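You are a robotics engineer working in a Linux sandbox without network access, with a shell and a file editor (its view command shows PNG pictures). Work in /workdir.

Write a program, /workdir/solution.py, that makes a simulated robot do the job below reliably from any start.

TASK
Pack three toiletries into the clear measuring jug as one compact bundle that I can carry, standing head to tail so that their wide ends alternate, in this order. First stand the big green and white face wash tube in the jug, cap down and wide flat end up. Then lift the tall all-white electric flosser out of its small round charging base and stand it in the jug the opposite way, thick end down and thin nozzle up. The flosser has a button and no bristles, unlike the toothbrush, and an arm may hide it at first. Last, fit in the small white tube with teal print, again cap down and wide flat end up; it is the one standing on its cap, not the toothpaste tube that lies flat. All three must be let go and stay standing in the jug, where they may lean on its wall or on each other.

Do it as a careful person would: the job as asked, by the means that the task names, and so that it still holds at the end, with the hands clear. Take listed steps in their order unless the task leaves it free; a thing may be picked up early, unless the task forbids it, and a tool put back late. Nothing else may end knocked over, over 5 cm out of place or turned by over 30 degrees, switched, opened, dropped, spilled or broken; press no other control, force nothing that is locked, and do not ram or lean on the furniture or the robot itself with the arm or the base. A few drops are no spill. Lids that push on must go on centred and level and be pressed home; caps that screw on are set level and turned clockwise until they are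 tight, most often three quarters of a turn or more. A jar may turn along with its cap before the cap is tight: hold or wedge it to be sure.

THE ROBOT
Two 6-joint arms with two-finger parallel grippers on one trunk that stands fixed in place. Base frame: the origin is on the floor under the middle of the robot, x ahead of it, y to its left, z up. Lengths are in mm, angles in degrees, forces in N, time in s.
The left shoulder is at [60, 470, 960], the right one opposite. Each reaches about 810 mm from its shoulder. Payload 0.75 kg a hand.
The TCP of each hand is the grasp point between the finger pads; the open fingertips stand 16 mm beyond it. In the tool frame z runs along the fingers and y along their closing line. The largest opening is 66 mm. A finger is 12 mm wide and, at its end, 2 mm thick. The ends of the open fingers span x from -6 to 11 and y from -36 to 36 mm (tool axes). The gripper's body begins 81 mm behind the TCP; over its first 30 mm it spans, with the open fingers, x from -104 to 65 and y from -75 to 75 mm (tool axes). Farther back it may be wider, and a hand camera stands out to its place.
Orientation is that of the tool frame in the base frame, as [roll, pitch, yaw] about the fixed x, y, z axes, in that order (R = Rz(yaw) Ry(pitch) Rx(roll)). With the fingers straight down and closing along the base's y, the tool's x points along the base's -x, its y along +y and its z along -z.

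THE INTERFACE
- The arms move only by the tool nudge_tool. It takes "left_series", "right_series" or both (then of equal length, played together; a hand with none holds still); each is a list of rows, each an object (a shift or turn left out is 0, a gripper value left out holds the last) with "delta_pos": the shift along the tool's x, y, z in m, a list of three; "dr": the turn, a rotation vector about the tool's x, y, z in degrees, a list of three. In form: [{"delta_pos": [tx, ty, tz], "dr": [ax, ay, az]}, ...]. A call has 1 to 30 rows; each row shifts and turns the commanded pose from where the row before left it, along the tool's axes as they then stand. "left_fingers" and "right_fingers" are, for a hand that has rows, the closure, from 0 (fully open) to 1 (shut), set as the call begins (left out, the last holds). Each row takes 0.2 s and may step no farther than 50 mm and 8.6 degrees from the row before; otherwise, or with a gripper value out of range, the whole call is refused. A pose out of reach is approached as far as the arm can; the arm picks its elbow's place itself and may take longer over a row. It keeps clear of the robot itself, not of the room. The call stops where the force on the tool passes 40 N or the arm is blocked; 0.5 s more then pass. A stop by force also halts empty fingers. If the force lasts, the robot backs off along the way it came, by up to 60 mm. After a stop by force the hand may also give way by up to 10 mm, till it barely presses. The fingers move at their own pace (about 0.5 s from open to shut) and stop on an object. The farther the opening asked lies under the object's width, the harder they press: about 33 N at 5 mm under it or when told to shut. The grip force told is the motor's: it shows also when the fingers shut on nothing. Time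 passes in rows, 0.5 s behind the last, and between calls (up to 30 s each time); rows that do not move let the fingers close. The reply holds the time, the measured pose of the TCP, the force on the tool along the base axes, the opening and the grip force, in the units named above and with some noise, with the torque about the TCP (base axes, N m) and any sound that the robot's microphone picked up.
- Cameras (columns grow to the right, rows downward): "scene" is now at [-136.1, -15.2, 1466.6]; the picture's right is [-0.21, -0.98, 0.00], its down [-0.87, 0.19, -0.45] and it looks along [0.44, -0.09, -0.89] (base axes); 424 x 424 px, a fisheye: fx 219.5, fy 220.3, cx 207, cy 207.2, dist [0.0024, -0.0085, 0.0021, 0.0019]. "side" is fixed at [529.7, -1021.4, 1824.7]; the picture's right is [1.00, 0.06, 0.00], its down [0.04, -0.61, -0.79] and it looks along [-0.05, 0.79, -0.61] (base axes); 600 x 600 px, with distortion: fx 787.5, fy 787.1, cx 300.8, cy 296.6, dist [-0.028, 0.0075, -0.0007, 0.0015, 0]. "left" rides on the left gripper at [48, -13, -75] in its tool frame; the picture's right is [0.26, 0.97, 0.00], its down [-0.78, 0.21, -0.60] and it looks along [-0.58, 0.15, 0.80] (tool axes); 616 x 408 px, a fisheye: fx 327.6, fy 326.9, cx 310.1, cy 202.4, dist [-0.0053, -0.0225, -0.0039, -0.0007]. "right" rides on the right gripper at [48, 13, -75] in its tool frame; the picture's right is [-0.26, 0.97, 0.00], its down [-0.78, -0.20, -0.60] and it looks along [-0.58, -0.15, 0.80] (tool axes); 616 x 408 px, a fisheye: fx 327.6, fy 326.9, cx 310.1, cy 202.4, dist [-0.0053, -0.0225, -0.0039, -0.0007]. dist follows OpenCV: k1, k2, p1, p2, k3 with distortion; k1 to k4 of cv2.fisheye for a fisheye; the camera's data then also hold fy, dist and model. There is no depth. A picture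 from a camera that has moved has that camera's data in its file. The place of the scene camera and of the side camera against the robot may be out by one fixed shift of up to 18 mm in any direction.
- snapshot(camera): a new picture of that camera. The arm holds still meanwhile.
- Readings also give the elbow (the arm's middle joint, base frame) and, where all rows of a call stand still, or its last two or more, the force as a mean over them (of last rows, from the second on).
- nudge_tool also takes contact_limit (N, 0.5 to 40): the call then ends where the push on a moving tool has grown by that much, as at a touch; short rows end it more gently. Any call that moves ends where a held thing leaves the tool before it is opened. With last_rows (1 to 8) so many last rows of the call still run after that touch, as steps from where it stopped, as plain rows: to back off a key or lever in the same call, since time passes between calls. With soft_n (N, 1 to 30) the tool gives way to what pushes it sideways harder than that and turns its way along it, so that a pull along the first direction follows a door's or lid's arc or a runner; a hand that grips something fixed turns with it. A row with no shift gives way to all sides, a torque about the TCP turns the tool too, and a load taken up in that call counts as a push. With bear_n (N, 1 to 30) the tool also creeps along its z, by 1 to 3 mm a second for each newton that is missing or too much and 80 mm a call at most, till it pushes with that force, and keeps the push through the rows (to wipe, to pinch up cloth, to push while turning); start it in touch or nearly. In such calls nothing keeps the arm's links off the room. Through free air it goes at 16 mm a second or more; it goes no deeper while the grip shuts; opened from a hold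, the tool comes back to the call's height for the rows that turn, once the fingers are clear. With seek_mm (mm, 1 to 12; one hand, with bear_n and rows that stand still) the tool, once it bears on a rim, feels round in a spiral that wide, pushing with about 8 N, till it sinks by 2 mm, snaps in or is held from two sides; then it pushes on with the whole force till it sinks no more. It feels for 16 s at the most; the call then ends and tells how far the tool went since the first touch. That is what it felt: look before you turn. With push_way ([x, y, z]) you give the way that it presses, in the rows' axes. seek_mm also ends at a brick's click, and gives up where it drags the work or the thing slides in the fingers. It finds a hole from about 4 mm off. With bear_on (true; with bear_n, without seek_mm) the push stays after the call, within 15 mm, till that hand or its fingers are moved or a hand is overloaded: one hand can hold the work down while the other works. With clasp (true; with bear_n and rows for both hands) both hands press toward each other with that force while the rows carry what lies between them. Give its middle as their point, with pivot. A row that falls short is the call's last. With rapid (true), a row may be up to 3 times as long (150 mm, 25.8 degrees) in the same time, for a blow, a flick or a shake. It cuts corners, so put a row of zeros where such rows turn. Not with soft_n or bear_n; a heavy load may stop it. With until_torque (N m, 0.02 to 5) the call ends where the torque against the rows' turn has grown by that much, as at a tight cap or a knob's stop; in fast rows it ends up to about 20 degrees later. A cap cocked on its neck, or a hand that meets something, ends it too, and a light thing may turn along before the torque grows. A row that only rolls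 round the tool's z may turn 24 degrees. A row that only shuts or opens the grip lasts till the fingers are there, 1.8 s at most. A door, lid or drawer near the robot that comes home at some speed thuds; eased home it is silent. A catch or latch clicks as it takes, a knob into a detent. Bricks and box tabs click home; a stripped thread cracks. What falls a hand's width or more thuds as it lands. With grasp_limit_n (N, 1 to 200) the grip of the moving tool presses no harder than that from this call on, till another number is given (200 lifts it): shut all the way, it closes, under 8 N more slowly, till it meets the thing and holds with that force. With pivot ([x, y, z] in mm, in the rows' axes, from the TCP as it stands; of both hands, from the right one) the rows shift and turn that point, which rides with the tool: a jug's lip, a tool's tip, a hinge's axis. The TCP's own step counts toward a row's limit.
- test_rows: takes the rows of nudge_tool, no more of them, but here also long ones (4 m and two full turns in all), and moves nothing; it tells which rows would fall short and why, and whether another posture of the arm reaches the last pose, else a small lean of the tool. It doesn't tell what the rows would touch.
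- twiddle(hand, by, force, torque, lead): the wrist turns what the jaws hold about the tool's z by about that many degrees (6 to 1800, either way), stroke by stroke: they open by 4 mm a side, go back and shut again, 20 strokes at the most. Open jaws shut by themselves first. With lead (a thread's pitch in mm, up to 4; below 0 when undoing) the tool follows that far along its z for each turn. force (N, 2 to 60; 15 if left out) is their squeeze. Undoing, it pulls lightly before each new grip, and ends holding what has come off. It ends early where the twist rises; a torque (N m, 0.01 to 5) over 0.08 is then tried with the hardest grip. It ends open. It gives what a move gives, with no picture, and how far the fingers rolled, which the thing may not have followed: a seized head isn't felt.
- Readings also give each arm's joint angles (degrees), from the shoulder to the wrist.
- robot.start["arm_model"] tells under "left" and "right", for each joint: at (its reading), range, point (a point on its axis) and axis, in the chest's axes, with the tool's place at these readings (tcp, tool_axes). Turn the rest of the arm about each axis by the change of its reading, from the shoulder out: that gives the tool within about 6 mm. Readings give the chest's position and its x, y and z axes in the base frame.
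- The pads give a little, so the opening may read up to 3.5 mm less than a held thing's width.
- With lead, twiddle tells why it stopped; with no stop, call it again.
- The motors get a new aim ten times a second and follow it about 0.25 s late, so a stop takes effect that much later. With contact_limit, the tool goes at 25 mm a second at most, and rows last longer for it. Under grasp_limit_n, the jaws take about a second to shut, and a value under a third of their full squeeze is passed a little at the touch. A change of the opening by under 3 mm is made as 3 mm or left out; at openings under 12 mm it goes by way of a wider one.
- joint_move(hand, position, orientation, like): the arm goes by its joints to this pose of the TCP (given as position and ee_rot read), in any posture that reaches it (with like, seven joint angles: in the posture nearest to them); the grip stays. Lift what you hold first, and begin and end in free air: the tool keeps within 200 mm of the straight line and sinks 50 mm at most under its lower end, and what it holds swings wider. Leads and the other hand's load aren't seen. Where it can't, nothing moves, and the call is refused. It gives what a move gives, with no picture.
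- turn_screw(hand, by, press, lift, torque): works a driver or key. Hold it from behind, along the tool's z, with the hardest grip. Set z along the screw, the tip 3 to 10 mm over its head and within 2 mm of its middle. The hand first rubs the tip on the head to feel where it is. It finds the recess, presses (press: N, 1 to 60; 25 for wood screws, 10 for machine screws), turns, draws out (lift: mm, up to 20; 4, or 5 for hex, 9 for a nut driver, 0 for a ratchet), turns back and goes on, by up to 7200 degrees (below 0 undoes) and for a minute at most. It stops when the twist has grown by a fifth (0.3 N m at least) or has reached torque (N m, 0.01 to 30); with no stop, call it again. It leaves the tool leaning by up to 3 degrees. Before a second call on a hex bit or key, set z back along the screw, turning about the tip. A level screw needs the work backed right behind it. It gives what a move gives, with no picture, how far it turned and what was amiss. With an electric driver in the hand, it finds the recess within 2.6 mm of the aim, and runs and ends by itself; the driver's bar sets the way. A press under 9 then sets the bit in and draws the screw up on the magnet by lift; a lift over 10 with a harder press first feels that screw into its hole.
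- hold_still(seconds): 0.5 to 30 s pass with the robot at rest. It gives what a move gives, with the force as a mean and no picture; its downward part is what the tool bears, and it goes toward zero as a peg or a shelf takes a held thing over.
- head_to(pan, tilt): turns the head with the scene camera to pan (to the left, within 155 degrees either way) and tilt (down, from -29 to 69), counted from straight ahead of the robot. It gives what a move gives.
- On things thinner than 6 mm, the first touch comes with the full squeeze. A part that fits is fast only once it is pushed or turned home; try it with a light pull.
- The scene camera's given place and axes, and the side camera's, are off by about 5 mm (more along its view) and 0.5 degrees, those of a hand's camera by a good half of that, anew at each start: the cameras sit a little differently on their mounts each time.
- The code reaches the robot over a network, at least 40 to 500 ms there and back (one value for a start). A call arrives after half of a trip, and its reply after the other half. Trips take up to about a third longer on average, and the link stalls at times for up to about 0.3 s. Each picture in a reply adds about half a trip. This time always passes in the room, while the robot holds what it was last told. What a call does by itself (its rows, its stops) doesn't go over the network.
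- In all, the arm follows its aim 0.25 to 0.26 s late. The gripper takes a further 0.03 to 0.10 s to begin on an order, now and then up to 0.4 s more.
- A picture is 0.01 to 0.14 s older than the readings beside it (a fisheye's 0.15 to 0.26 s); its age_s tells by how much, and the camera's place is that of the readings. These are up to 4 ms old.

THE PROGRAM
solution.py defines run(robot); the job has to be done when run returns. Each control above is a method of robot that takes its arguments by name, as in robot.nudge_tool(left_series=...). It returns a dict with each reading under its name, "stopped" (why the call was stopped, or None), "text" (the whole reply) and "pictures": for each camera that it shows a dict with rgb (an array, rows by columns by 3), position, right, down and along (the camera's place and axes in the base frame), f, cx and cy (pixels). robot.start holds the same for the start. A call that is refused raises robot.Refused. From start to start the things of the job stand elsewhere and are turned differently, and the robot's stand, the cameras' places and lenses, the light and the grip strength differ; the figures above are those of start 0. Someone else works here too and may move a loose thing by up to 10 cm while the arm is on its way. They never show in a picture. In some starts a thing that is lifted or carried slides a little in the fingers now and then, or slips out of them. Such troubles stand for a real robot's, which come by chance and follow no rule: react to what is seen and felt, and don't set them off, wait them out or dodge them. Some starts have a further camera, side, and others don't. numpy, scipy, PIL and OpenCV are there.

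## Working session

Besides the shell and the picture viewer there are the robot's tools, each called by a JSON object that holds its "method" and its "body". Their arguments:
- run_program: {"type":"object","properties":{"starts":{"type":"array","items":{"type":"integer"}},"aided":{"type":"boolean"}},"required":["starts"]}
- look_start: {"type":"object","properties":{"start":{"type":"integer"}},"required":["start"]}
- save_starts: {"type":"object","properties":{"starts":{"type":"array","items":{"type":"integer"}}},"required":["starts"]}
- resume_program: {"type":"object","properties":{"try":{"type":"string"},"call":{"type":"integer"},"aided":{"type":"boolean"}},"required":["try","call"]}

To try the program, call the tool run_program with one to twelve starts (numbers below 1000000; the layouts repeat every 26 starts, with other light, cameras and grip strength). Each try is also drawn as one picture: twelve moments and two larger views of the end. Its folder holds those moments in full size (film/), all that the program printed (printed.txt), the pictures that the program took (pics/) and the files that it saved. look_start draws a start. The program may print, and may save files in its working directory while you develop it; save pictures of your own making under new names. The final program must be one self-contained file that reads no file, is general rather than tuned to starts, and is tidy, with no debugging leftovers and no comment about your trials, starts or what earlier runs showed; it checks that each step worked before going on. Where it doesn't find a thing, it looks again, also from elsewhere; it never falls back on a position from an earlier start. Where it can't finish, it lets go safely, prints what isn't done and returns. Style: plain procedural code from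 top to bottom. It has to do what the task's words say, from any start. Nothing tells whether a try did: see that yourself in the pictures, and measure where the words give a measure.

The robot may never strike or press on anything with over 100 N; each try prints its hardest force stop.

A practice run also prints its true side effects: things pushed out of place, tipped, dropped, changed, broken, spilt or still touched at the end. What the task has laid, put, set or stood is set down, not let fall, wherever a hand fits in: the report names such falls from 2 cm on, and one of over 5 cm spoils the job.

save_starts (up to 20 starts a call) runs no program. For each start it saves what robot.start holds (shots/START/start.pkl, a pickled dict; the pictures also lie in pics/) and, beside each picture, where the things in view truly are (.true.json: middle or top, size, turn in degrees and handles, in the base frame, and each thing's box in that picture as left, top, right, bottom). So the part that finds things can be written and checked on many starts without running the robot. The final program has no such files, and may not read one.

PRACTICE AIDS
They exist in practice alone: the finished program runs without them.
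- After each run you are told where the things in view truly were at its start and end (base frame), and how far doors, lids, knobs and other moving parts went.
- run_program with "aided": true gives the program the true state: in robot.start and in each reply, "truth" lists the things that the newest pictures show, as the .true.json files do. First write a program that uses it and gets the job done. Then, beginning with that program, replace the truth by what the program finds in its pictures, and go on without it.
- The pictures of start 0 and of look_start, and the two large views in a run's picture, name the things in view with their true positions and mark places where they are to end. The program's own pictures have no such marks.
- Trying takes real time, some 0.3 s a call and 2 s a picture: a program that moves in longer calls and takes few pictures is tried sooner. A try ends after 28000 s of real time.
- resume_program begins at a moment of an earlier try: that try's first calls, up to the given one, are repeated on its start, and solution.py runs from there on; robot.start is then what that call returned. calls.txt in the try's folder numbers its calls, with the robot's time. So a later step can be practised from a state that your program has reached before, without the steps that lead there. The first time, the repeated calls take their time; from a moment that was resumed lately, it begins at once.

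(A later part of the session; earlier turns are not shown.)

```bash
cd /workdir && cat src/a_base.py src/b_cam.py
```

```text
"""Pack the face wash, the flosser and the small tube into the measuring jug.

Lengths are in mm and angles in degrees. A pose is a pair (position, rotation matrix).
The dict `job` holds the robot, the state of its arms and what is known about the things.
"""
import itertools

import cv2
import numpy as np
from scipy.sparse import coo_matrix
from scipy.sparse.csgraph import connected_components
from scipy.spatial.transform import Rotation

HANDS = ("left", "right")
OTHER = {"left": "right", "right": "left"}
SIDE = {"left": 1, "right": -1}
UP = np.array([0.0, 0.0, 1.0])
WIDEST = 66.0


# ---------------------------------------------------------------- geometry

def turn(vector):
    """Rotation matrices for rotation vectors given in degrees."""
    vector = np.asarray(vector, float)
    matrices = Rotation.from_rotvec(vector.reshape(-1, 3), degrees=True).as_matrix()
    return matrices.reshape(vector.shape + (3,))


def turn_between(first, second):
    """The rotation vector, in the axes of `first`, that leads to `second`."""
    return Rotation.from_matrix(first.T @ second).as_rotvec(degrees=True)


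def about(axis, angle):
    return turn(np.multiply.outer(angle, np.eye(3)[axis]))


def apply(matrix, vector):
    return np.einsum("...ij,...j->...i", matrix, vector)


def length(vector):
    return np.sqrt(np.sum(np.square(vector), axis=-1))


def unit(vector):
    return vector / np.maximum(length(vector), 1e-9)[..., None]


def bearing(vector):
    return np.degrees(np.arctan2(vector[..., 1], vector[..., 0]))


def wrapped(angle, period=360):
    return (angle + period / 2) % period - period / 2


def pointing(heading, dip):
    """Tool axes with the fingers along `heading`, `dip` below level, closing level."""
    return about(2, heading) @ about(1, np.asarray(dip) + 90)


def between(start, end, count):
    """`count` poses evenly spaced after `start`, the last of them being `end`."""
    share = np.arange(1, count + 1)[:, None] / count
    positions = start[0] + share * (end[0] - start[0])
    return list(zip(positions, start[1] @ turn(share * turn_between(start[1], end[1]))))


def in_steps(start, goals, step):
    """Poses that lead from `start` through the goals in steps of at most `step` mm and `step` / 5 degrees."""
    poses = [start]
    for goal in goals:
        size = max(length(goal[0] - poses[-1][0]), 5 * length(turn_between(poses[-1][1], goal[1])), 1e-3)
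        poses += between(poses[-1], goal, int(np.ceil(size / step)))
    return poses[1:]


# ---------------------------------------------------------------- the arms

LEAST_ELBOW_BEND, STRETCHED_ELBOW_BEND = 21.0, 65.0
# Degrees by which each joint trails its aim for each mm of its lever, as its angle falls and as it rises.
TRAIL = np.array([[-0.0008, -0.0040, -0.0024, -0.0012, -0.0014, -0.0012], [0.0008, 0, 0, 0.0012, 0.0006, 0.0012]])


def joint_lines(job, hand, reply):
    """The direction of each of the six joints' axes and a point on it, in the base frame."""
    model = job["robot"].start["arm_model"][hand]
    rotation, shift = np.eye(3), np.array(reply["chest position"], float)
    axes, points = [], []
    changes = np.array(reply[hand + "_joint angles"]) - model["at"]
    for axis, point, change in zip(np.array(model["axis"]), np.array(model["point"]), changes):
        if axis.any():
            axes.append(rotation @ axis)
            points.append(rotation @ point + shift)
            step = turn(axis * change)
            shift = shift + rotation @ (point - step @ point)
            rotation = rotation @ step
    return np.array(axes), np.array(points)


def correction(axes, points, offsets):
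    """The rigid motion (rotation, shift) that takes the hand as read to the hand as it is."""
    steps = turn(axes * offsets[..., :6, None])
    rotation, shift = np.eye(3), np.zeros(3)
    for joint in range(6):
        step, point = steps[..., joint, :, :], points[..., joint, :]
        shift = shift + apply(rotation, point - apply(step, point))
        rotation = rotation @ step
    return rotation, shift


def take_readings(job, reply):
    job["reply"] = reply
    for hand in HANDS:
        arm = job[hand]
        angles = Rotation.from_euler("xyz", reply[hand + "_ee_rot"], degrees=True)
        arm["read"] = np.array(reply[hand + "_position"], float), angles.as_matrix()
        arm["axes"], arm["points"] = joint_lines(job, hand, reply)
        limits = np.array(job["robot"].start["arm_model"][hand]["range"]) + [5, -5]
        limits[3, 0] = LEAST_ELBOW_BEND
        arm["leeway"] = np.delete(limits - np.array(reply[hand + "_joint angles"])[:, None], 2, axis=0)
        arm["opening"] = reply[hand + "_opening"]
    return reply


def turned(arm, changes):
    """The pose that would be read after these changes of the joints' angles."""
    rotation, shift = correction(arm["axes"], arm["points"], changes)
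    return apply(rotation, arm["read"][0]) + shift, rotation @ arm["read"][1]


def where(job, hand):
    """The pose at which the hand truly is."""
    return turned(job[hand], job[hand]["offsets"])


def changes_for(arm, pose, guess):
    """The changes of the joints' angles, near `guess`, that bring the hand closest to a pose.

    Where a joint is at the end of its leeway, the others make up for it as well as they can.
    """
    for _ in range(6):
        positions, axes = turned(arm, guess + 0.01 * np.eye(7, 6))
        errors = np.c_[positions - pose[0], 4 * Rotation.from_matrix(axes @ pose[1].T).as_rotvec(degrees=True)]
        if length(errors[6]) < 0.1:
            break
        slope = (errors[:6] - errors[6]) / 0.01
        free, step = np.ones(6, bool), np.zeros(6)
        for _ in range(2):
            rest = errors[6] + step[~free] @ slope[~free]
            step[free] = -np.linalg.solve(slope[free] @ slope[free].T + 0.05 * np.eye(free.sum()), slope[free] @ rest)
            allowed = np.clip(guess + step, *arm["leeway"].T) - guess
            free, step = np.isclose(allowed, step), allowed
        guess = guess + step
    return guess


def levers(arm, changes):
    """How far out the hand's weight hangs from each joint; a joint's friction grows with that."""
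    positions, _ = turned(arm, changes + np.eye(7, 6))
    return np.maximum(np.degrees(np.abs(positions[:6, 2] - positions[6, 2])) - 50, 150)


def reset_aim(job, hand):
    """Make the pose that is read the motors' aim."""
    arm, reply = job[hand], job["reply"]
    arm["aim"] = arm["read"]
    take_readings(job, job["robot"].joint_move(hand=hand, position=reply[hand + "_position"],
                                               orientation=reply[hand + "_ee_rot"], like=reply[hand + "_joint angles"]))


def send(job, hand, aims, step):
    """Lead the motors' aim through these poses, and wait for the arm. Returns why it was stopped, or None."""
    arm, rows = job[hand], []
    for pose in in_steps(arm["aim"], aims, step):
        rows.append({"delta_pos": (arm["aim"][1].T @ (pose[0] - arm["aim"][0]) / 1000).tolist(),
                     "dr": turn_between(arm["aim"][1], pose[1]).tolist()})
        arm["aim"] = pose
    rows += [{}] * 3
    for first in range(0, len(rows), 30):
        reply = take_readings(job, job["robot"].nudge_tool(**{hand + "_series": rows[first:first + 30]}))
        if reply["stopped"]:
            arm["aim"] = arm["read"]
            return reply["stopped"]
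        if "as far as the arm can" in reply["text"]:
            reset_aim(job, hand)
            return "out of reach"
    return None


def drive(job, hand, poses, step):
    """Move the hand through true poses. Returns why the move was stopped, or None.

    Each joint is aimed ahead by as much as it has been seen to trail when it turns that way.
    """
    arm = job[hand]
    wanted, angles, aims = arm["offsets"][:6], np.zeros(6), []
    for pose in in_steps(where(job, hand), poses, step):
        wanted = changes_for(arm, pose, wanted)
        change = wanted - arm["offsets"][:6] - angles
        change[np.abs(change) < 0.08] = 0
        arm["rising"] = np.where(change == 0, arm["rising"], change > 0)
        lead = arm["trail"][arm["rising"], range(6)] * levers(arm, angles)
        if not aims:
            aims.append(turned(arm, lead))
        for part in np.linspace(0, change, int(np.abs(change).max() // 7) + 2)[1:]:
            aims.append(turned(arm, angles + part + lead))
        angles = angles + change
    stopped = send(job, hand, aims, np.clip(1.4 * step, 14, 42))
    if not stopped:
        trail = changes_for(arm, arm["aim"], np.zeros(6)) / levers(arm, np.zeros(6))
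        known = arm["trail"][arm["rising"], range(6)]
        arm["trail"][arm["rising"], range(6)] += 0.65 * np.clip(trail - known, -0.004, 0.004)
    return stopped


def set_fingers(job, hand, opening):
    closure = float(np.clip(1 - opening / WIDEST, 0, 1))
    orders = {hand + "_series": [{}, {}], hand + "_fingers": closure}
    reply = take_readings(job, job["robot"].nudge_tool(**orders))
    if reply["stopped"]:
        job[hand]["aim"] = job[hand]["read"]

# ---------------------------------------------------------------- cameras

def photograph(job, hand):
    """A picture from a hand's camera, with the posture in which the arm took it."""
    view = dict(job["robot"].snapshot(camera=hand)["pictures"][hand], hand=hand)
    view.update({key: job[hand][key] for key in ("read", "axes", "points", "opening")})
    view["frame"] = np.array([view["right"], view["down"], view["along"]], float).T
    view["place"], view["sight"] = camera_poses([view], job[hand]["offsets"][None])
    view["place"], view["sight"] = view["place"][0], view["sight"][0]
    return view


def camera_poses(views, offsets):
    """True places and axes of cameras. Offsets: six joints, the mount's turn, the mount's shift."""
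    axes, points, place, frame = (np.array([view[key] for view in views], float)
                                  for key in ("axes", "points", "position", "frame"))
    tool = np.array([view["read"][1] for view in views])
    rotation, shift = correction(axes, points, offsets)
    return (apply(rotation, place + apply(tool, offsets[:, 9:])) + shift,
            rotation @ turn(apply(tool, offsets[:, 6:9])) @ frame)


def lens(view, angle):
    square, (k1, k2, k3, k4) = angle * angle, map(float, view["dist"])
    return 1 + square * (k1 + square * (k2 + square * (k3 + square * k4)))


def project(view, points):
    """Columns and rows at which points of the base frame show in a fisheye picture."""
    x, y, z = np.moveaxis(((points - view["place"]) @ view["sight"]).astype(np.float32), -1, 0)
    radius = np.hypot(x, y) + 1e-6
    angle = np.minimum(np.arctan2(radius, z), 1.3)
    scale = angle * lens(view, angle) / radius
    return np.float32(view["cx"] + view["f"] * scale * x), np.float32(view["cy"] + view["fy"] * scale * y)


def pixel_rays(view, pixels):
    """Unit directions, in the camera's axes, along which pixels look."""
    flat = (pixels - [view["cx"], view["cy"]]) / [view["f"], view["fy"]]
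    angle = radius = length(flat)
    for _ in range(8):
        angle = radius / lens(view, angle)
    return np.column_stack([unit(flat) * np.sin(angle)[:, None], np.cos(angle)])


# ---------------------------------------------------------------- calibration

OFFSET_SPREAD = np.array([1, 0.7, 0.7, 3, 3, 3, 0.3, 0.3, 0.3, 2.5, 2.5, 2.5])


def matched_features(job, views):
    """Features of all views as rays and view numbers, and the pairs of them that look alike."""
    sift, matcher = cv2.SIFT_create(contrastThreshold=0.015), cv2.BFMatcher()
    pixels, looks = [], []
    for view in views:
        grey = cv2.cvtColor(view["rgb"], cv2.COLOR_RGB2GRAY)
        keys, look = sift.detectAndCompute(grey, job[view["hand"]]["unhidden"])
        pixels.append(np.array([key.pt for key in keys]))
        looks.append(np.sqrt(look / look.sum(axis=1, keepdims=True)))
    counts = [len(found) for found in pixels]
    first = np.cumsum([0] + counts)
    pairs = []
    for i, j in itertools.combinations(range(len(views)), 2):
        for best, second in matcher.knnMatch(looks[i], looks[j], k=2):
            moved = length(pixels[i][best.queryIdx] - pixels[j][best.trainIdx]) > 4
            if best.distance < 0.85 * second.distance and moved:
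                pairs.append((first[i] + best.queryIdx, first[j] + best.trainIdx))
    rays = np.concatenate([pixel_rays(view, found) for view, found in zip(views, pixels)])
    return rays, np.repeat(np.arange(len(views)), counts), np.array(pairs)


def robust_steps(errors, guess, spread, scale):
    """Gauss-Newton steps on errors in pixels, of which those far over `scale` hardly count."""
    for _ in range(3):
        error = errors(guess)
        slope = np.array([errors(guess + 1e-3 * way) - error for way in np.eye(len(guess))]) / 1e-3
        weight = (2 / scale / (1 + (error / scale) ** 2)) ** 2
        normal = (slope * weight) @ slope.T + np.diag(spread ** -2.0)
        guess = guess - np.linalg.solve(normal, slope @ (weight * error) + guess / spread ** 2)
    return guess


def triangulate(places, rays, track, weight):
    across = (np.eye(3) - rays[:, :, None] * rays[:, None, :]) * weight[:, None, None]
    normal, side = np.zeros((track.max() + 1, 3, 3)), np.zeros((track.max() + 1, 3))
    np.add.at(normal, track, across)
    np.add.at(side, track, apply(across, places))
    return np.linalg.solve(normal + 1e-12 * np.eye(3), side[..., None])[..., 0]


def calibrate(job, views):
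    """Find the joints' and camera mounts' offsets, and the counter's height, from the views.

    The offsets are those under which the lines of sight to the same features meet.
    Returns whether enough lines of sight agree; if not, nothing is changed.
    """
    for hand in HANDS:
        brightest = np.max([view["rgb"].max(axis=2) for view in views if view["hand"] == hand], axis=0)
        job[hand]["unhidden"] = cv2.erode(np.uint8(brightest > 75), np.ones((7, 7)))
    rays, owner, pairs = matched_features(job, views)
    arm_of = [HANDS.index(view["hand"]) for view in views]
    focal = views[0]["f"]

    def sight_lines(guess, chosen):
        places, sights = camera_poses(views, guess[:24].reshape(2, 12)[arm_of])
        return places[owner[chosen]], apply(sights[owner[chosen]], rays[chosen])

    def pair_errors(guess):
        places, lines = sight_lines(guess, pairs)
        normals = np.cross(unit(places[:, 1] - places[:, 0])[:, None], lines)
        return focal * np.sum(normals[:, 0] * lines[:, 1], axis=1) / length(normals.reshape(-1, 6))

    def track_errors(guess):
        places, lines = sight_lines(guess, chosen)
        points = triangulate(places, lines, track, weight)
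        misses = focal * np.cross(points[track] - places, lines) / depth[:, None]
        heights = points[on_counter, 2] - job["counter"] - guess[24]
        return np.r_[misses[usable].ravel(), heights / 3]

    guess, spread = np.zeros(25), np.r_[OFFSET_SPREAD, OFFSET_SPREAD, 20]
    for scale in (20, 10, 5, 3, 1.5):
        guess = robust_steps(pair_errors, guess, spread, scale)
    pairs = pairs[np.abs(pair_errors(guess)) < 2]
    links = coo_matrix((np.ones(len(pairs)), pairs.T), shape=(len(rays), len(rays)))
    chosen = np.unique(pairs)
    track = np.unique(connected_components(links, directed=False)[1][chosen], return_inverse=True)[1]
    weight = np.ones(len(track))
    for scale in (10, 6, 4, 2.5, 1.5, 1):
        places, lines = sight_lines(guess, chosen)
        points = triangulate(places, lines, track, weight)
        depth = np.sum((points[track] - places) * lines, axis=1)
        usable, depth = (depth > 80) & (depth < 2500), np.clip(depth, 80, 2500)
        miss = focal * length(np.cross(points[track] - places, lines)) / depth
        weight = (400 / depth) ** 2 / (1 + (miss / scale) ** 2)
        on_counter = np.abs(points[:, 2] - job["counter"] - guess[24]) < 4 * scale
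        on_counter &= (points[:, 0] > 200) & (points[:, 0] < 600)
        guess = robust_steps(track_errors, guess, spread, scale)
    if np.sum(usable & (miss < 1)) < 400:
        return False
    job["left"]["offsets"], job["right"]["offsets"] = guess[:12], guess[12:24]
    job["counter"] += guess[24]
    for view, place, sight in zip(views, *camera_poses(views, guess[:24].reshape(2, 12)[arm_of])):
        view["place"], view["sight"] = place, sight
    return True
```

```bash
cd /workdir && cat src/c_see.py
```

```text
# ---------------------------------------------------------------- the things

# Each thing's frame has its origin in the middle of its foot and z along its axis; x runs along
# a tube's flat end or toward the jug's handle. A profile lists height, half width, half thickness.
PROFILE = {
    "face wash": np.array([[0, 18.5, 18.5], [22, 18.5, 18.5], [26, 19.5, 19.5], [133, 30.5, 1.5], [140, 31, 1]]),
    "small tube": np.array([[0, 12, 12], [18, 12, 12], [21, 13, 13], [106, 19.5, 1.3], [112, 20, 1]]),
    "flosser": np.array([[0, 15.5, 15.5], [90, 15.2, 15.2], [158, 13.5, 13.5], [164, 10, 10], [169, 5, 5],
                         [212, 3, 3], [237, 2.5, 2.5]]),
    "jug": np.array([[0, 47, 47], [145, 59.7, 59.7]]),
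}
TUBES = ("face wash", "small tube")
JUG_FLOOR = 4.0
JUG_HANDLE = np.array([[58, 0, 130], [84, 0, 132], [96, 0, 120], [96, 0, 45]], float)
JUG_SPOUT = 72.0
FLOSSER_SEAT = 17.0


def height_of(name):
    return PROFILE[name][-1, 0]


def section(name, heights):
    """Half width and half thickness of a thing at these heights."""
    return [np.interp(heights, PROFILE[name][:, 0], PROFILE[name][:, column]) for column in (1, 2)]


def placed(pose, points):
    """Points of a thing's frame in the base frame; poses and points may both be many."""
    return pose[0][..., None, :] + points @ np.swapaxes(pose[1], -1, -2)


# ---------------------------------------------------------------- finding things

def tints(colour):
    """How much of the face wash's green, and of the small tube's teal, there is in each pixel."""
    red, green, blue = np.moveaxis(colour, 2, 0)
    return (np.minimum(green - red + 0.01, green - blue - 0.01),
            np.minimum(green - red, blue - red - 0.55 * np.maximum(green - blue, 0)))


def add_evidence(job, view):
    """Add maps of edge direction and of colour to a view; they are blank where the fingers hide it."""
    colour = np.sqrt(view["rgb"].astype(np.float32))
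    seen = job[view["hand"]]["unhidden"].astype(np.float32)
    smooth = cv2.GaussianBlur(colour, (0, 0), 1.0)
    across, down = (cv2.Sobel(smooth, -1, dx, 1 - dx, scale=1 / 8) for dx in (1, 0))
    xx, xy, yy = (cv2.GaussianBlur(np.mean(product, axis=2), (0, 0), 1.0)
                  for product in (across * across, across * down, down * down))
    strength = xx + yy
    scale = seen / (0.6 * strength + 0.4 * cv2.dilate(strength, np.ones((5, 5))) + 0.04 ** 2)
    view["edges"] = np.dstack([(xx - yy) * scale, 2 * xy * scale])
    white = np.median(colour[(seen > 0) & (colour.sum(axis=2) > np.median(colour[seen > 0].sum(axis=1)))], axis=0)
    green, teal = tints(cv2.GaussianBlur(colour / white, (0, 0), 0.7))
    thin_lines = smooth / (cv2.morphologyEx(smooth, cv2.MORPH_CLOSE, np.ones((13, 13))) + 0.1)
    dim_teal = np.minimum(tints(thin_lines)[1], (0.97 - thin_lines[..., 0]) / 5)
    view["face wash"] = seen * np.clip(green / 0.06, 0, 1)
    view["small tube"] = seen * np.clip(np.maximum((teal - 0.005) / 0.06, dim_teal / 0.03), 0, 1)
    for name in TUBES:
        patches = cv2.morphologyEx(view[name], cv2.MORPH_TOPHAT, np.ones((61, 61)))
        view[name + " marks"] = cv2.dilate(patches, np.ones((5, 5)))
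    view["seen"] = seen
    return view


def partly_hidden(view, name, spot, others):
    """The view made blank where any of the others stands before the thing on `spot`."""
    clear = np.ones_like(view["seen"])
    for other, pose in others.items():
        if other != name and length(pose[0] - view["place"]) < length(spot - view["place"]):
            rings = np.array([arc(1, z, 0, 165, 12) * [wide, thick, 1] for z, wide, thick in PROFILE[other]])
            pixels = np.int32(np.stack(project(view, placed(pose, rings)), axis=-1))
            for lower, upper in zip(pixels, pixels[1:]):
                cv2.fillConvexPoly(clear, cv2.convexHull(np.r_[lower, upper]), 0)
    clear = cv2.erode(clear, np.ones((3, 3)))
    blanked = {key: view[key] * clear for key in ("seen",) + TUBES}
    return {**view, **blanked, "edges": view["edges"] * clear[..., None]}


def sample(picture, columns, rows):
    shape = columns.shape
    values = cv2.remap(picture, columns.reshape(len(columns), -1), rows.reshape(len(rows), -1), cv2.INTER_LINEAR)
    return values.reshape(shape + picture.shape[2:])


def along_edges(view, pose, line):
    """Summed agreement of a view's edges with a line of points, and the count of its pieces in sight."""
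    columns, rows = project(view, placed(pose, line))
    dx, dy = np.diff(columns), np.diff(rows)
    middle = columns[:, :-1] + dx / 2, rows[:, :-1] + dy / 2
    edges, square = sample(view["edges"], *middle), dx * dx + dy * dy + 1e-6
    weight = np.minimum(np.sqrt(square) / 8, 1)
    agree = ((dy * dy - dx * dx) * edges[..., 0] - 2 * dx * dy * edges[..., 1]) / square
    return np.array([np.sum(weight * agree, axis=1), np.sum(weight * sample(view["seen"], *middle), axis=1)])


def coloured(view, pose, name, inside, outside):
    """Summed excess of a thing's colour at the points `inside` over that at their points `outside`."""
    pixels = project(view, placed(pose, inside))
    around = np.mean([sample(view[name], *project(view, placed(pose, points))) for points in outside], axis=0)
    seen = sample(view["seen"], *pixels)
    return np.array([np.sum(sample(view[name], *pixels) - seen * around, axis=1), np.sum(seen, axis=1)])


def arc(radius, height, middle, spread, count):
    angles = np.radians(np.asarray(middle)[..., None] + np.linspace(-spread, spread, count))
    return np.stack([radius * np.cos(angles), radius * np.sin(angles), height + 0 * angles], axis=-1)


def outline(name, toward, heights):
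    """The two side lines of a thing's outline, seen from the bearing `toward` of its frame."""
    wide, thick = section(name, heights)
    x, y = (part(np.radians(toward + 90))[:, None] for part in (np.cos, np.sin))
    size = np.hypot(wide * x, thick * y)
    return [np.stack([side * wide ** 2 * x / size, side * thick ** 2 * y / size, heights + 0 * x], axis=-1)
            for side in (1, -1)]


def agreement(view, name, pose):
    """How well a view shows the thing at each of many poses: the score, and the most it could be."""
    eye = apply(np.swapaxes(pose[1], -1, -2), view["place"] - pose[0])
    toward, top, foot = bearing(eye), height_of(name), PROFILE[name][0, 1]
    lines = outline(name, toward, np.linspace(4, top - 8, 31 if name == "flosser" else 13))
    if name == "jug":
        lines += [arc(PROFILE[name][-1, 1], top, 0, 150, 31), arc(foot, 1, toward, 80, 13)]
        lines += [arc(foot - 2, JUG_FLOOR, toward + 180, 70, 7)]
    elif name == "flosser":
        lines += 2 * [*outline(name, toward, PROFILE[name][2:5, 0]), arc(foot, 1, toward, 70, 5)]
    if name not in TUBES:
        return sum(along_edges(view, pose, line) for line in lines)
    half = PROFILE[name][-1, 1]
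    strip = np.outer(np.linspace(2 - half, half - 2, 12), [1, 0, 0]) + (top - 2.5) * UP
    lines += [strip[::2], arc(foot, 0, toward, 70, 5)]
    total = sum(along_edges(view, pose, line) for line in lines)
    across = 6 * unit(np.cross(eye - top * UP, [1, 0, 0]))[:, None]
    total += 2 * coloured(view, pose, name, strip, [strip + across, strip - across])
    ends = strip[[0, -1]]
    total += 2 * coloured(view, pose, name, ends, [ends + [[-5, 0, 0], [5, 0, 0]]])
    if name == "face wash":
        beside = np.concatenate(outline(name, toward, np.array([8.0, 12.0, 16.0])), axis=1)
        total += 2 * coloured(view, pose, name, beside * [0.8, 0.8, 1], [beside * [1.25, 1.25, 1]])
    return total


def standing(values):
    """Poses from rows of x, y, z, turn about the upright, and lean toward x and y."""
    leans = np.column_stack([-values[:, 5], values[:, 4], 0 * values[:, 5]])
    return values[:, :3], turn(leans) @ about(2, values[:, 3])


def minimise(cost, guess, spread, rounds=12, size=200):
    """Search for the row of numbers with the least cost, by drawing ever closer round the best ones."""
    random = np.random.default_rng(0)
    trials = np.atleast_2d(guess)
    steps = random.normal(size=(size, trials.shape[1])) * spread
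    for _ in range(rounds):
        trials = np.r_[trials, trials[random.integers(len(trials), size=size)] + steps]
        costs = cost(trials)
        order = np.argsort(costs)[:size // 8]
        trials, least = trials[order], costs[order[0]]
        first, second = random.integers(len(trials), size=(2, size))
        spread = 0.7 * np.asarray(spread)
        steps = 0.7 * (trials[first] - trials[second]) + random.normal(size=steps.shape) * spread
    return trials[0], least


def best_fit(cost, trials, spread):
    """The row with the least cost that is found round the best few of many trial rows."""
    costs = np.concatenate([cost(part) for part in np.array_split(trials, len(trials) // 4000 + 1)])
    fits = []
    for _ in range(4):
        seed = trials[np.argmin(costs)]
        costs[length((trials - seed) * [1, 1, 0, 0, 2, 2]) < 15] = np.inf
        fits.append(minimise(cost, seed, spread, 8, 120))
    return min(fits, key=lambda fit: fit[1])[0]


def score_of(views, name, pose):
    return sum(agreement(view, name, pose) for view in views)


def share_seen(views, name, pose):
    """How much of what the views should show of a thing at this pose they do show."""
    score, most = score_of(views, name, (pose[0][None], pose[1][None]))[:, 0]
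    return score / (most + 10)


def one_pose(poses):
    return poses[0][0], poses[1][0]


def most_marked(name, views, poses):
    """The order of many poses by how much of a tube's colour the views show at its two ends."""
    ends = placed(poses, np.outer([20, height_of(name) - 2.5], UP))
    return np.argsort(-sum(sample(view[name + " marks"], *project(view, ends)).sum(axis=1) for view in views))


def locate(name, views, low, high, base):
    """The pose that fits best of an upright thing with its foot at height `base` between two corners."""
    grid = np.stack(np.meshgrid(np.arange(low[0], high[0], 4.0), np.arange(low[1], high[1], 4.0)), axis=-1)
    trials = np.zeros((grid.size // 2, 6))
    trials[:, :2], trials[:, 2] = grid.reshape(-1, 2), base
    if name in TUBES:
        trials = np.repeat(trials[most_marked(name, views, standing(trials))[:400]], 15, axis=0)
        trials[:, 3] = 12 * (np.arange(len(trials)) % 15)
    best = best_fit(lambda rows: -score_of(views, name, standing(rows))[0], trials, [3, 3, 0, 8 * (name in TUBES), 0, 0])
    if name == "jug":
        best[3] = handle_bearing(views, best)
    return one_pose(standing(best[None]))


def locate_lying(name, views, low, high, base):
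    """The pose that fits best of a tube that lies on one of its faces, with its middle between two corners."""
    half = height_of(name) / 2
    (start, _, thick), (end, _, thin) = PROFILE[name][2:4]
    level, tilt = base + section(name, half)[1], 90 + np.degrees(np.arctan2(thick - thin, end - start))

    def poses(rows):
        axes = about(2, rows[:, 3]) @ about(1, rows[:, 4]) @ about(2, 90)
        return rows[:, :3] - half * axes[:, :, 2], axes

    grid = np.meshgrid(np.arange(low[0], high[0], 5.0), np.arange(low[1], high[1], 5.0), level, 0, tilt, 0)
    grid, trials = np.stack(grid, axis=-1).reshape(-1, 6), []
    for heading in range(0, 360, 8):
        rows = grid + [0, 0, 0, heading, 0, 0]
        trials.append(rows[most_marked(name, views, poses(rows))[:200]])
    best = best_fit(lambda rows: -score_of(views, name, poses(rows))[0], np.concatenate(trials), [3, 3, 1, 3, 1.5, 0])
    return one_pose(poses(best[None]))


def locate_in_jug(name, views, jug, expected):
    """The pose that fits best of a thing that stands or leans in the jug, if in doubt near the expected one."""
    radius, top = PROFILE[name][0, 1], min(height_of(name), height_of("jug"))
    rim = np.array([[x, 0, top] for x in (-1, 1)]) * [section(name, top)[0] - section(name, top)[1], 1, 1]
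    floor_room, rim_room = section("jug", np.array([0, top]))[0] - [radius, section(name, top)[1]]

    def poses(rows):
        foot, axes = standing(rows)
        return foot + np.outer(JUG_FLOOR + radius * length(axes[:, :2, 2]), UP), axes

    def cost(rows):
        pose = poses(rows)
        beyond = np.maximum(length(rows[:, :2] - jug[:2]) - floor_room, 0)
        beyond += np.maximum(length(placed(pose, rim)[..., :2] - jug[:2]).max(axis=1) - rim_room, 0)
        shift = length((rows - known) * [1, 1, 0, 0.3, 2, 2])
        return beyond ** 2 / 3 + 4 * np.log1p(shift / 8) - score_of(views, name, pose)[0]

    spot = expected[0] if length(expected[0][:2] - jug[:2]) < floor_room + 10 else jug
    known = np.r_[spot[:2], jug[2], bearing(expected[1][:, 0]), np.degrees(np.arcsin(expected[1][:2, 2]))]
    random = np.random.default_rng(0)
    scatter = np.array([[3, 3, 0, 6, 2, 2], [8, 8, 0, 25, 6, 6], [22, 22, 0, 60, 18, 18]])
    trials = known + random.normal(size=(30000, 6)) * np.repeat(scatter, [500, 4500, 25000], axis=0)
    tops = trials[:, :2] + top * np.sin(np.radians(trials[:, 4:]))
    trials = trials[(length(trials[:, :2] - jug[:2]) < floor_room + 3) & (length(tops - jug[:2]) < rim_room + 3)]
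    return one_pose(poses(best_fit(cost, np.r_[known[None], trials], [2, 2, 0, 6 * (name in TUBES), 1.5, 1.5])[None]))


def handle_bearing(views, jug):
    """The bearing of the jug's handle, from the edges of the handle and of the spout opposite it."""
    trials = np.tile(jug, (90, 1))
    trials[:, 3] = np.arange(90) * 4
    top = height_of("jug")
    lines = [np.linspace([-50, side * 33, top], [-JUG_SPOUT, 0, top], 6) for side in (1, -1)]
    for side, (out, up) in itertools.product((-7, 7), ((101, 137), (93, 129))):
        lines += [np.linspace([62, side, up], [out - 12, side, up], 4),
                  np.linspace([out, side, up - 14], [out - 4, side, 45], 9)]
    weights = [2, 2] + [0.5] * 8
    score = sum(weight * along_edges(view, standing(trials), line)[0]
                for view in views for weight, line in zip(weights, lines))
    return trials[np.argmax(score), 3]
```

```bash
cd /workdir && cat src/d_plan.py
```

```text
# ---------------------------------------------------------------- clearance

# A stance is the row x, y, z, heading, dip of a hand whose fingers close level.
# A grip is: the thing's name, the grasp point from its foot (x along the heading, z along its axis), the
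# hand's dip at which it is upright, and its turn about its axis (90 for a tube that is held by its edges).
UPPER_ARM, FOREARM, WRIST_TO_TIP = 306.0, 300.0, 200.0
FINGER = np.array([[12, -1, 11, 4], [0, -7, 13, 8], [-13, -13, 16, 13], [-26, -18, 20, 18],
                   [-40, -24, 25, 22], [-58, -31, 26, 25]], float)
BODY = np.array([[x, y, -97, 20] for x in (-20, 11) for y in (-57, -28, 0, 28, 57)]
                + [[-80, 0, -105, 30], [-52, 0, -107, 22], [43, 0, -95, 22], [0, 0, -140, 38], [0, 0, -195, 38]], float)


def pose_of(stance):
    return stance[..., :3], pointing(stance[..., 3], stance[..., 4])


def stance_of(pose):
    heading = wrapped(bearing(pose[1][:, 1]) - 90)
    ahead, _, up = about(2, -heading) @ pose[1][:, 2]
    return np.r_[pose[0], heading, np.degrees(np.arctan2(-up, ahead))]


def backed(stance, distance, lift=0.0):
    """The stance drawn back along the fingers, and lifted."""
    moved = np.array(stance, float)
    moved[..., :3] += lift * UP - distance * pose_of(moved)[1][..., 2]
    return moved


def held_pose(stance, grip):
    axes = about(2, stance[..., 3]) @ about(1, stance[..., 4] - grip[2])
    return stance[..., :3] - apply(axes, grip[1]), axes @ about(2, grip[3])


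def hand_balls(opening):
    """Balls (x, y, z, radius) in the tool's axes that make up the hand."""
    balls = []
    for (z, low, high, thickness), side in itertools.product(FINGER, (1, -1)):
        radius = 6 + max(-z, 0) / 10
        balls += [[x, side * (opening / 2 + thickness - radius), z, radius] for x in {low + radius, high - radius}]
    return np.r_[balls, BODY]


def thing_balls(name):
    """Balls in a thing's frame that make it up. Only those round its foot stand out to its surface."""
    heights = np.arange(16, height_of(name), 17.0)
    balls = [np.r_[point, 3] for point in arc(PROFILE[name][0, 1] - 3, 3, 0, 157.5, 8)]
    for z, wide, thick in zip(heights, *section(name, heights)):
        radius = max(thick, 6) - 2
        reach = max(wide - 2 - radius, 0)
        balls += [[x, 0, z, radius] for x in ({-reach, 0, reach} if reach > 4 else {0})]
    return np.array(balls)


def gap_to(name, pose, points):
    """Distances from points to a thing, or to the "mouth" of the jug for a hand that works in it.

    Deep in the mouth, where a touch does no harm, the wall counts less.
    """
    shape = "jug" if name == "mouth" else name
    x, y, z = np.moveaxis((points - pose[0][..., None, :]) @ pose[1], -1, 0)
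    wide, thick = section(shape, z)
    above = z - height_of(shape)
    beside = np.hypot(np.maximum(np.abs(x) - wide + thick, 0), y) - thick
    if name == "mouth":
        above = above + 0.7 * np.maximum(beside - 8, 0)
        beside = -beside - 1.5 + np.clip(-above / 6 - 2, 0, 7)
    gap = np.hypot(np.maximum(beside, 0), np.maximum(above, 0)) + np.minimum(np.maximum(beside, above), 0)
    if shape == "jug":
        handle = np.sqrt((x - np.clip(x, 66, 93)) ** 2 + y ** 2 + (z - np.clip(z, 45, 128)) ** 2) - 9
        spout = np.sqrt((x + JUG_SPOUT - 7) ** 2 + y ** 2 + (z - height_of(shape) + 7) ** 2) - 7
        gap = np.minimum(gap, np.minimum(np.where(x > 60, handle, np.inf), spout))
    return gap


def shortfall(gap, wanted):
    """A cost for gaps under the wanted one, and more for overlaps, over the stances of a way (last axis)."""
    lack = np.maximum(1 - gap / wanted, 0) ** 2 + np.maximum(0.5 - gap / 4, 0) ** 2
    return lack.max(axis=-1) + lack.mean(axis=-1)


def dislike(value, mild, most):
    """A cost that grows gently on the scale `mild` and steeply from `most` on."""
    return (value / mild) ** 2 + (value / most) ** 8


def strain(job, hand, stances):
    """A cost for ways that come near the end of the arm's reach, or straighten, fold or twist its wrist."""
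    position, axes = pose_of(stances)
    wrist = position - WRIST_TO_TIP * axes[..., 2] - job[hand]["points"][1]
    span = length(wrist)
    bend = np.arccos(np.clip((span ** 2 + FOREARM ** 2 - UPPER_ARM ** 2) / (2 * span * FOREARM), -1, 1))
    slope = np.degrees(np.arcsin(wrist[..., 2] / span) - bend)
    local = np.swapaxes(pointing(bearing(wrist), -slope), -1, -2) @ axes
    pitch = np.degrees(np.arccos(np.clip(local[..., 2, 2], -1, 1)))
    twist = np.maximum(np.abs(bearing(local[..., 2])), np.abs(bearing(local[..., 2, :] * [-1, 1, 1])))
    return (shortfall(598 - span, 7) + 0.05 * shortfall(598 - span, 40) + shortfall(span - 230, 40)
            + 0.5 * shortfall(pitch - 5, 15) + shortfall(124 - pitch, 8) + shortfall(170 - twist, 30))


def risk(job, hand, stances, opening, things, margin, grip=None, floors=(45, 45)):
    """A cost for each way (stances along the last axis but one) that passes closer than `margin` to anything.

    `floors` are the heights over the counter that count as taken up, for the hand and for what it holds.
    """
    balls = hand_balls(opening)
    parts = [(placed(pose_of(stances), balls[:, :3]), balls[:, 3], floors[0], margin)]
    if grip:
        balls = thing_balls(grip[0])
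        parts.append((placed(held_pose(stances, grip), balls[:, :3]), balls[:, 3], floors[1], margin + 4))
    cost = strain(job, hand, stances)
    for points, radii, lowest, wanted in parts:
        x, z = points[..., 0], points[..., 2] - job["counter"]
        crowd = np.minimum(np.maximum(job["crowded from"] - x, z - 140), job["crowded from"] + 60 - x)
        gaps = [z - lowest, crowd]
        gaps += [gap_to(name, pose, points) for name, pose in things.items() if not grip or name != grip[0]]
        cost = cost + sum(shortfall(np.min(gap - radii, axis=-1), wanted) for gap in gaps)
    return cost


def crowding(stances, others):
    """A cost for each way on which the hand comes near the other hand at any of its stances."""
    apart = length(backed(stances, 80)[..., None, :3] - backed(others, 80)[:, :3])
    return shortfall(apart.min(axis=-1) - 210, 50)


def line_of(start, end, count):
    """`count` stances from `start` to `end`, both included; there may be many of each."""
    return np.moveaxis(np.linspace(start, end, count), 0, -2)


# ---------------------------------------------------------------- planning

# A plan for one thing is the row: its spot in the jug (x, y), the hand's heading there, its dip,
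# the thing's lean as it enters, the shift (x, y) of its foot as it enters, the height of the foot
# over the jug's floor at the release, the hand's heading at the grasp, the thing's lean at the release,
# the height on the thing of the grasp point.
ORDER = ("face wash", "flosser", "small tube")
GRASP_HEIGHT = {"face wash": 125.0, "flosser": 184.0, "small tube": 100.0}
HELD_OPENING = {"face wash": 11.0, "flosser": 7.0, "small tube": 8.0}
SLIDE_PER_CLOSING = {"face wash": 3.0, "small tube": 3.6}
RELEASE_OPENING = {"face wash": 25.0, "flosser": 32.0, "small tube": 18.0}
GRASP_OPENING, RETREAT = 44.0, 60.0
FLOSSER_HEADING, FLOSSER_DIP = -13.0, 17.0
PLAN_SPREAD = np.array([4, 4, 20, 8, 7, 7, 7, 4, 8, 2, 2.0])


def grasp_stance(job, name, plans):
    foot, axes = job["things"][name]
    return np.column_stack([foot + plans[:, 10:11] * axes[:, 2], plans[:, 8], plans[:, 3]])


def way_out(stance):
    """The stances by which the flosser is lifted from its base and drawn out from beside the mirror."""
    ahead = np.r_[about(2, FLOSSER_HEADING)[:, 0], 0, 0]
    return np.stack([backed(stance, 0, lift) - back * ahead for lift, back in ((25, 0), (30, 110), (95, 230))], axis=-2)


def grip_on(job, name):
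    """The grip in which a thing is held, or None."""
    grips = [job[hand]["grip"] for hand in HANDS]
    return next((grip for grip in grips if grip and grip[0] == name), None)


def way_in(job, name, plans):
    """The stances, from over the jug down to the release, that put a thing on its spot, and the grip."""
    grip = grip_on(job, name) or (name, plans[:, None, 10:11] * UP, plans[:, 3:4], 0)
    heading, dip, lean = plans[:, 2:5].T
    over = height_of("jug") + 16 + PROFILE[name][0, 1] * np.abs(np.sin(np.radians(lean)))
    start = np.column_stack([plans[:, :2] + plans[:, 5:7], over, heading, dip - lean])
    end = np.column_stack([plans[:, :2], JUG_FLOOR + np.abs(plans[:, 7]), heading, dip - plans[:, 9]])
    stances = line_of(start, end, 9)
    stances[..., :3] += job["things"]["jug"][0] + stances[..., :3] - held_pose(stances, grip)[0]
    return stances, grip


def plan_cost(job, name, hand, plans, things):
    """A cost for each plan to put a thing in among `things`, with its grasp unless it is held already."""
    cost, others = 0.0, {key: pose for key, pose in things.items() if key != name}
    if name in TUBES and not grip_on(job, name):
        grasp = grasp_stance(job, name, plans)
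        stances = np.stack([backed(grasp, 60), backed(grasp, 30), grasp, backed(grasp, 0, 25)], axis=1)
        skew = wrapped(plans[:, 8] - bearing(job["things"][name][1][:, 0]), 180)
        cost = risk(job, hand, stances, GRASP_OPENING, others, 18) + dislike(skew, 35, 27)
        cost += dislike(plans[:, 3] - 57, 90, 35) + dislike(plans[:, 10] - GRASP_HEIGHT[name], 9, 7)
    elif not grip_on(job, name):
        cost = strain(job, hand, way_out(grasp_stance(job, name, plans))) + dislike(plans[:, 3] - FLOSSER_DIP, 30, 10)
    others["mouth"] = others.pop("jug")
    stances, grip = way_in(job, name, plans)
    leaving = np.stack([backed(stances[:, -1], distance) for distance in (0, RETREAT / 2, RETREAT)], axis=1)
    cost += risk(job, hand, stances, HELD_OPENING[name], others, 11, grip, (45, -100))
    cost += 0.3 * risk(job, hand, leaving, RELEASE_OPENING[name], others, 8)
    room = PROFILE["jug"][0, 1] - PROFILE[name][0, 1] - 1.5 - length(plans[:, :2])
    cost += np.maximum(1 - room / 4, 0) ** 2 / 3 + np.maximum(-room - 3, 0) ** 2
    drop = np.abs(plans[:, 7])
    cost += (drop / 20) ** 2 + (np.maximum(drop - 14, 0) / 6) ** 2
    return cost + dislike(plans[:, 4], 60, 40) + dislike(plans[:, 9], 12, 7)


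def joint_cost(job, hands, plans, counted):
    """The cost of the plans (one row or many for each thing) for the things `counted`."""
    things, cost = dict(job["things"]), 0.0
    count = max(len(plan) for plan in plans.values())
    for name, plan in plans.items():
        plan = np.broadcast_to(plan, (count, len(PLAN_SPREAD)))
        if name in counted:
            cost = cost + plan_cost(job, name, hands[name], plan, things)
        foot = things["jug"][0] + np.column_stack([plan[:, :2], np.full(count, JUG_FLOOR)])
        things[name] = foot[:, None], about(2, plan[:, None, 2])
    return cost


def improved(job, hands, plans, name, spread, counted, effort=(7, 64)):
    """The plans with the one for `name` made better, and the cost of those `counted`."""
    fixed = (3, 8, 10) if grip_on(job, name) else (8, 10) if name == "flosser" else ()
    spread = spread * ~np.isin(np.arange(len(spread)), fixed)
    plan, cost = minimise(lambda trials: joint_cost(job, hands, {**plans, name: trials}, counted),
                          plans[name], spread, *effort)
    return {**plans, name: plan[None]}, cost


def first_plan(job, name, hand):
    """The cost and the plan with which a hand would put a thing alone in the middle of the jug."""
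    heading = bearing(job["things"]["jug"][0] - job[hand]["points"][1])
    foot, axes = job["things"][name]
    outward = bearing(foot - job[hand]["points"][1])
    facing = outward + wrapped(bearing(axes[:, 0]) - outward, 180)
    grasps = [(60, facing), (60, facing + 180 * np.sign(outward - facing))]
    if grip_on(job, name):
        grasps = [(grip_on(job, name)[2], heading)]
    elif name == "flosser":
        grasps = [(FLOSSER_DIP, FLOSSER_HEADING)]
    found = []
    for dip, grasp in grasps:
        plans = {name: np.array([[0, 0, heading, dip, 5, 0, 0, 0, grasp, 0, GRASP_HEIGHT[name]]])}
        plans, cost = improved(job, {name: hand}, plans, name, PLAN_SPREAD * (np.arange(len(PLAN_SPREAD)) > 1), [name])
        found.append((cost, hand, plans[name]))
    return min(found, key=lambda option: option[0])


def polished(job, hands, plans, rounds):
    names = list(plans)
    for repeat in range(rounds):
        for name in reversed(names):
            plans, cost = improved(job, hands, plans, name, PLAN_SPREAD / (1 + repeat), names[names.index(name):], (9, 80))
    return cost, plans


def plan_packing(job, names):
    """Choose a hand and a plan for each of the things still to be packed, so that all get room."""
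    hands, alone = {}, {}
    for name in names:
        options = HANDS
        if grip_on(job, name):
            options = [job["hands"][name]]
        elif name == "flosser":
            options = [min(HANDS, key=lambda hand: length(job["things"][name][0] - job[hand]["points"][1]))]
        _, hands[name], alone[name] = min((first_plan(job, name, hand) for hand in options), key=lambda o: o[0])
    ring = {"face wash": (20, 0), "flosser": (24, 135), "small tube": (25, 240)}
    found = []
    for start, way in itertools.product(range(0, 360, 40), (1, -1)):
        plans, total = {name: alone[name].copy() for name in names}, 0.0
        for name in names:
            radius, angle = ring[name]
            plans[name][0, :2] = radius * about(2, start + way * angle)[:2, 0]
        for name in names:
            plans, cost = improved(job, hands, plans, name, PLAN_SPREAD * np.where(np.arange(len(PLAN_SPREAD)) < 2, 0.3, 1), [name])
            total += cost
        found.append((total, plans))
    found = [polished(job, hands, plans, 2) for _, plans in sorted(found, key=lambda option: option[0])[:3]]
    cost, plans = min(found, key=lambda option: option[0])
    return hands, plans, cost


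def plan_edge_grip(job, name, hands):
    """The cost, hand and stance with which a lying tube is best taken by its edges, to be turned upright."""
    foot, axes = job["things"][name]
    others = {other: pose for other, pose in job["things"].items() if other != name}
    height, found = 0.6 * height_of(name), []

    def stances(rows):
        tips = foot + rows[:, :1] * axes[:, 2]
        tips[:, 2] = np.maximum(tips[:, 2], job["counter"] + 8)
        return np.column_stack([tips - apply(pointing(rows[:, 1], rows[:, 2]), np.array([4, 0, 12])), rows[:, 1:]])

    for hand, (flip, dip, leeway) in itertools.product(hands, ((0, 111, 8), (180, 52, 18))):
        wanted = np.array([height, bearing(axes[:, 2]) + flip, dip])

        def cost(rows):
            way = np.stack([backed(stances(rows), *back) for back in ((70, 0), (35, 0), (0, 0), (0, 60))], axis=1)
            off = dislike(rows - wanted, [30, 25, 3 * leeway], [0.13 * height_of(name), 12, leeway]).sum(axis=1)
            return risk(job, hand, way, WIDEST, others, 12, None, (-15, 0)) + off

        row, least = minimise(cost, wanted, [8, 5, leeway / 2])
        found.append((least, hand, stances(row[None])[0]))
    return min(found, key=lambda option: option[0])


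def plan_set_down(job, hand):
    """The stance in which the held thing hangs upright over a free spot near where a tube has stood."""
    grip, vacated = job[hand]["grip"], job["vacated"]

    def ways(rows):
        end = np.column_stack([rows[:, :2], np.full(len(rows), job["counter"]), rows[:, 2], np.full(len(rows), grip[2])])
        end[:, :3] += end[:, :3] - held_pose(end, grip)[0]
        return np.stack([backed(end, *back) for back in ((0, 60), (0, 30), (0, 0), (RETREAT, 0))], axis=1)

    def cost(rows):
        near = risk(job, hand, ways(rows), WIDEST, job["things"], 25, grip, (5, -100))
        return near + dislike(length(rows[:, :2] - vacated[:2]), 80, 55)

    guesses = [[*vacated[:2], heading] for heading in range(0, 360, 10)]
    return ways(minimise(cost, guesses, [20, 20, 15])[0][None])[0, 0]
```

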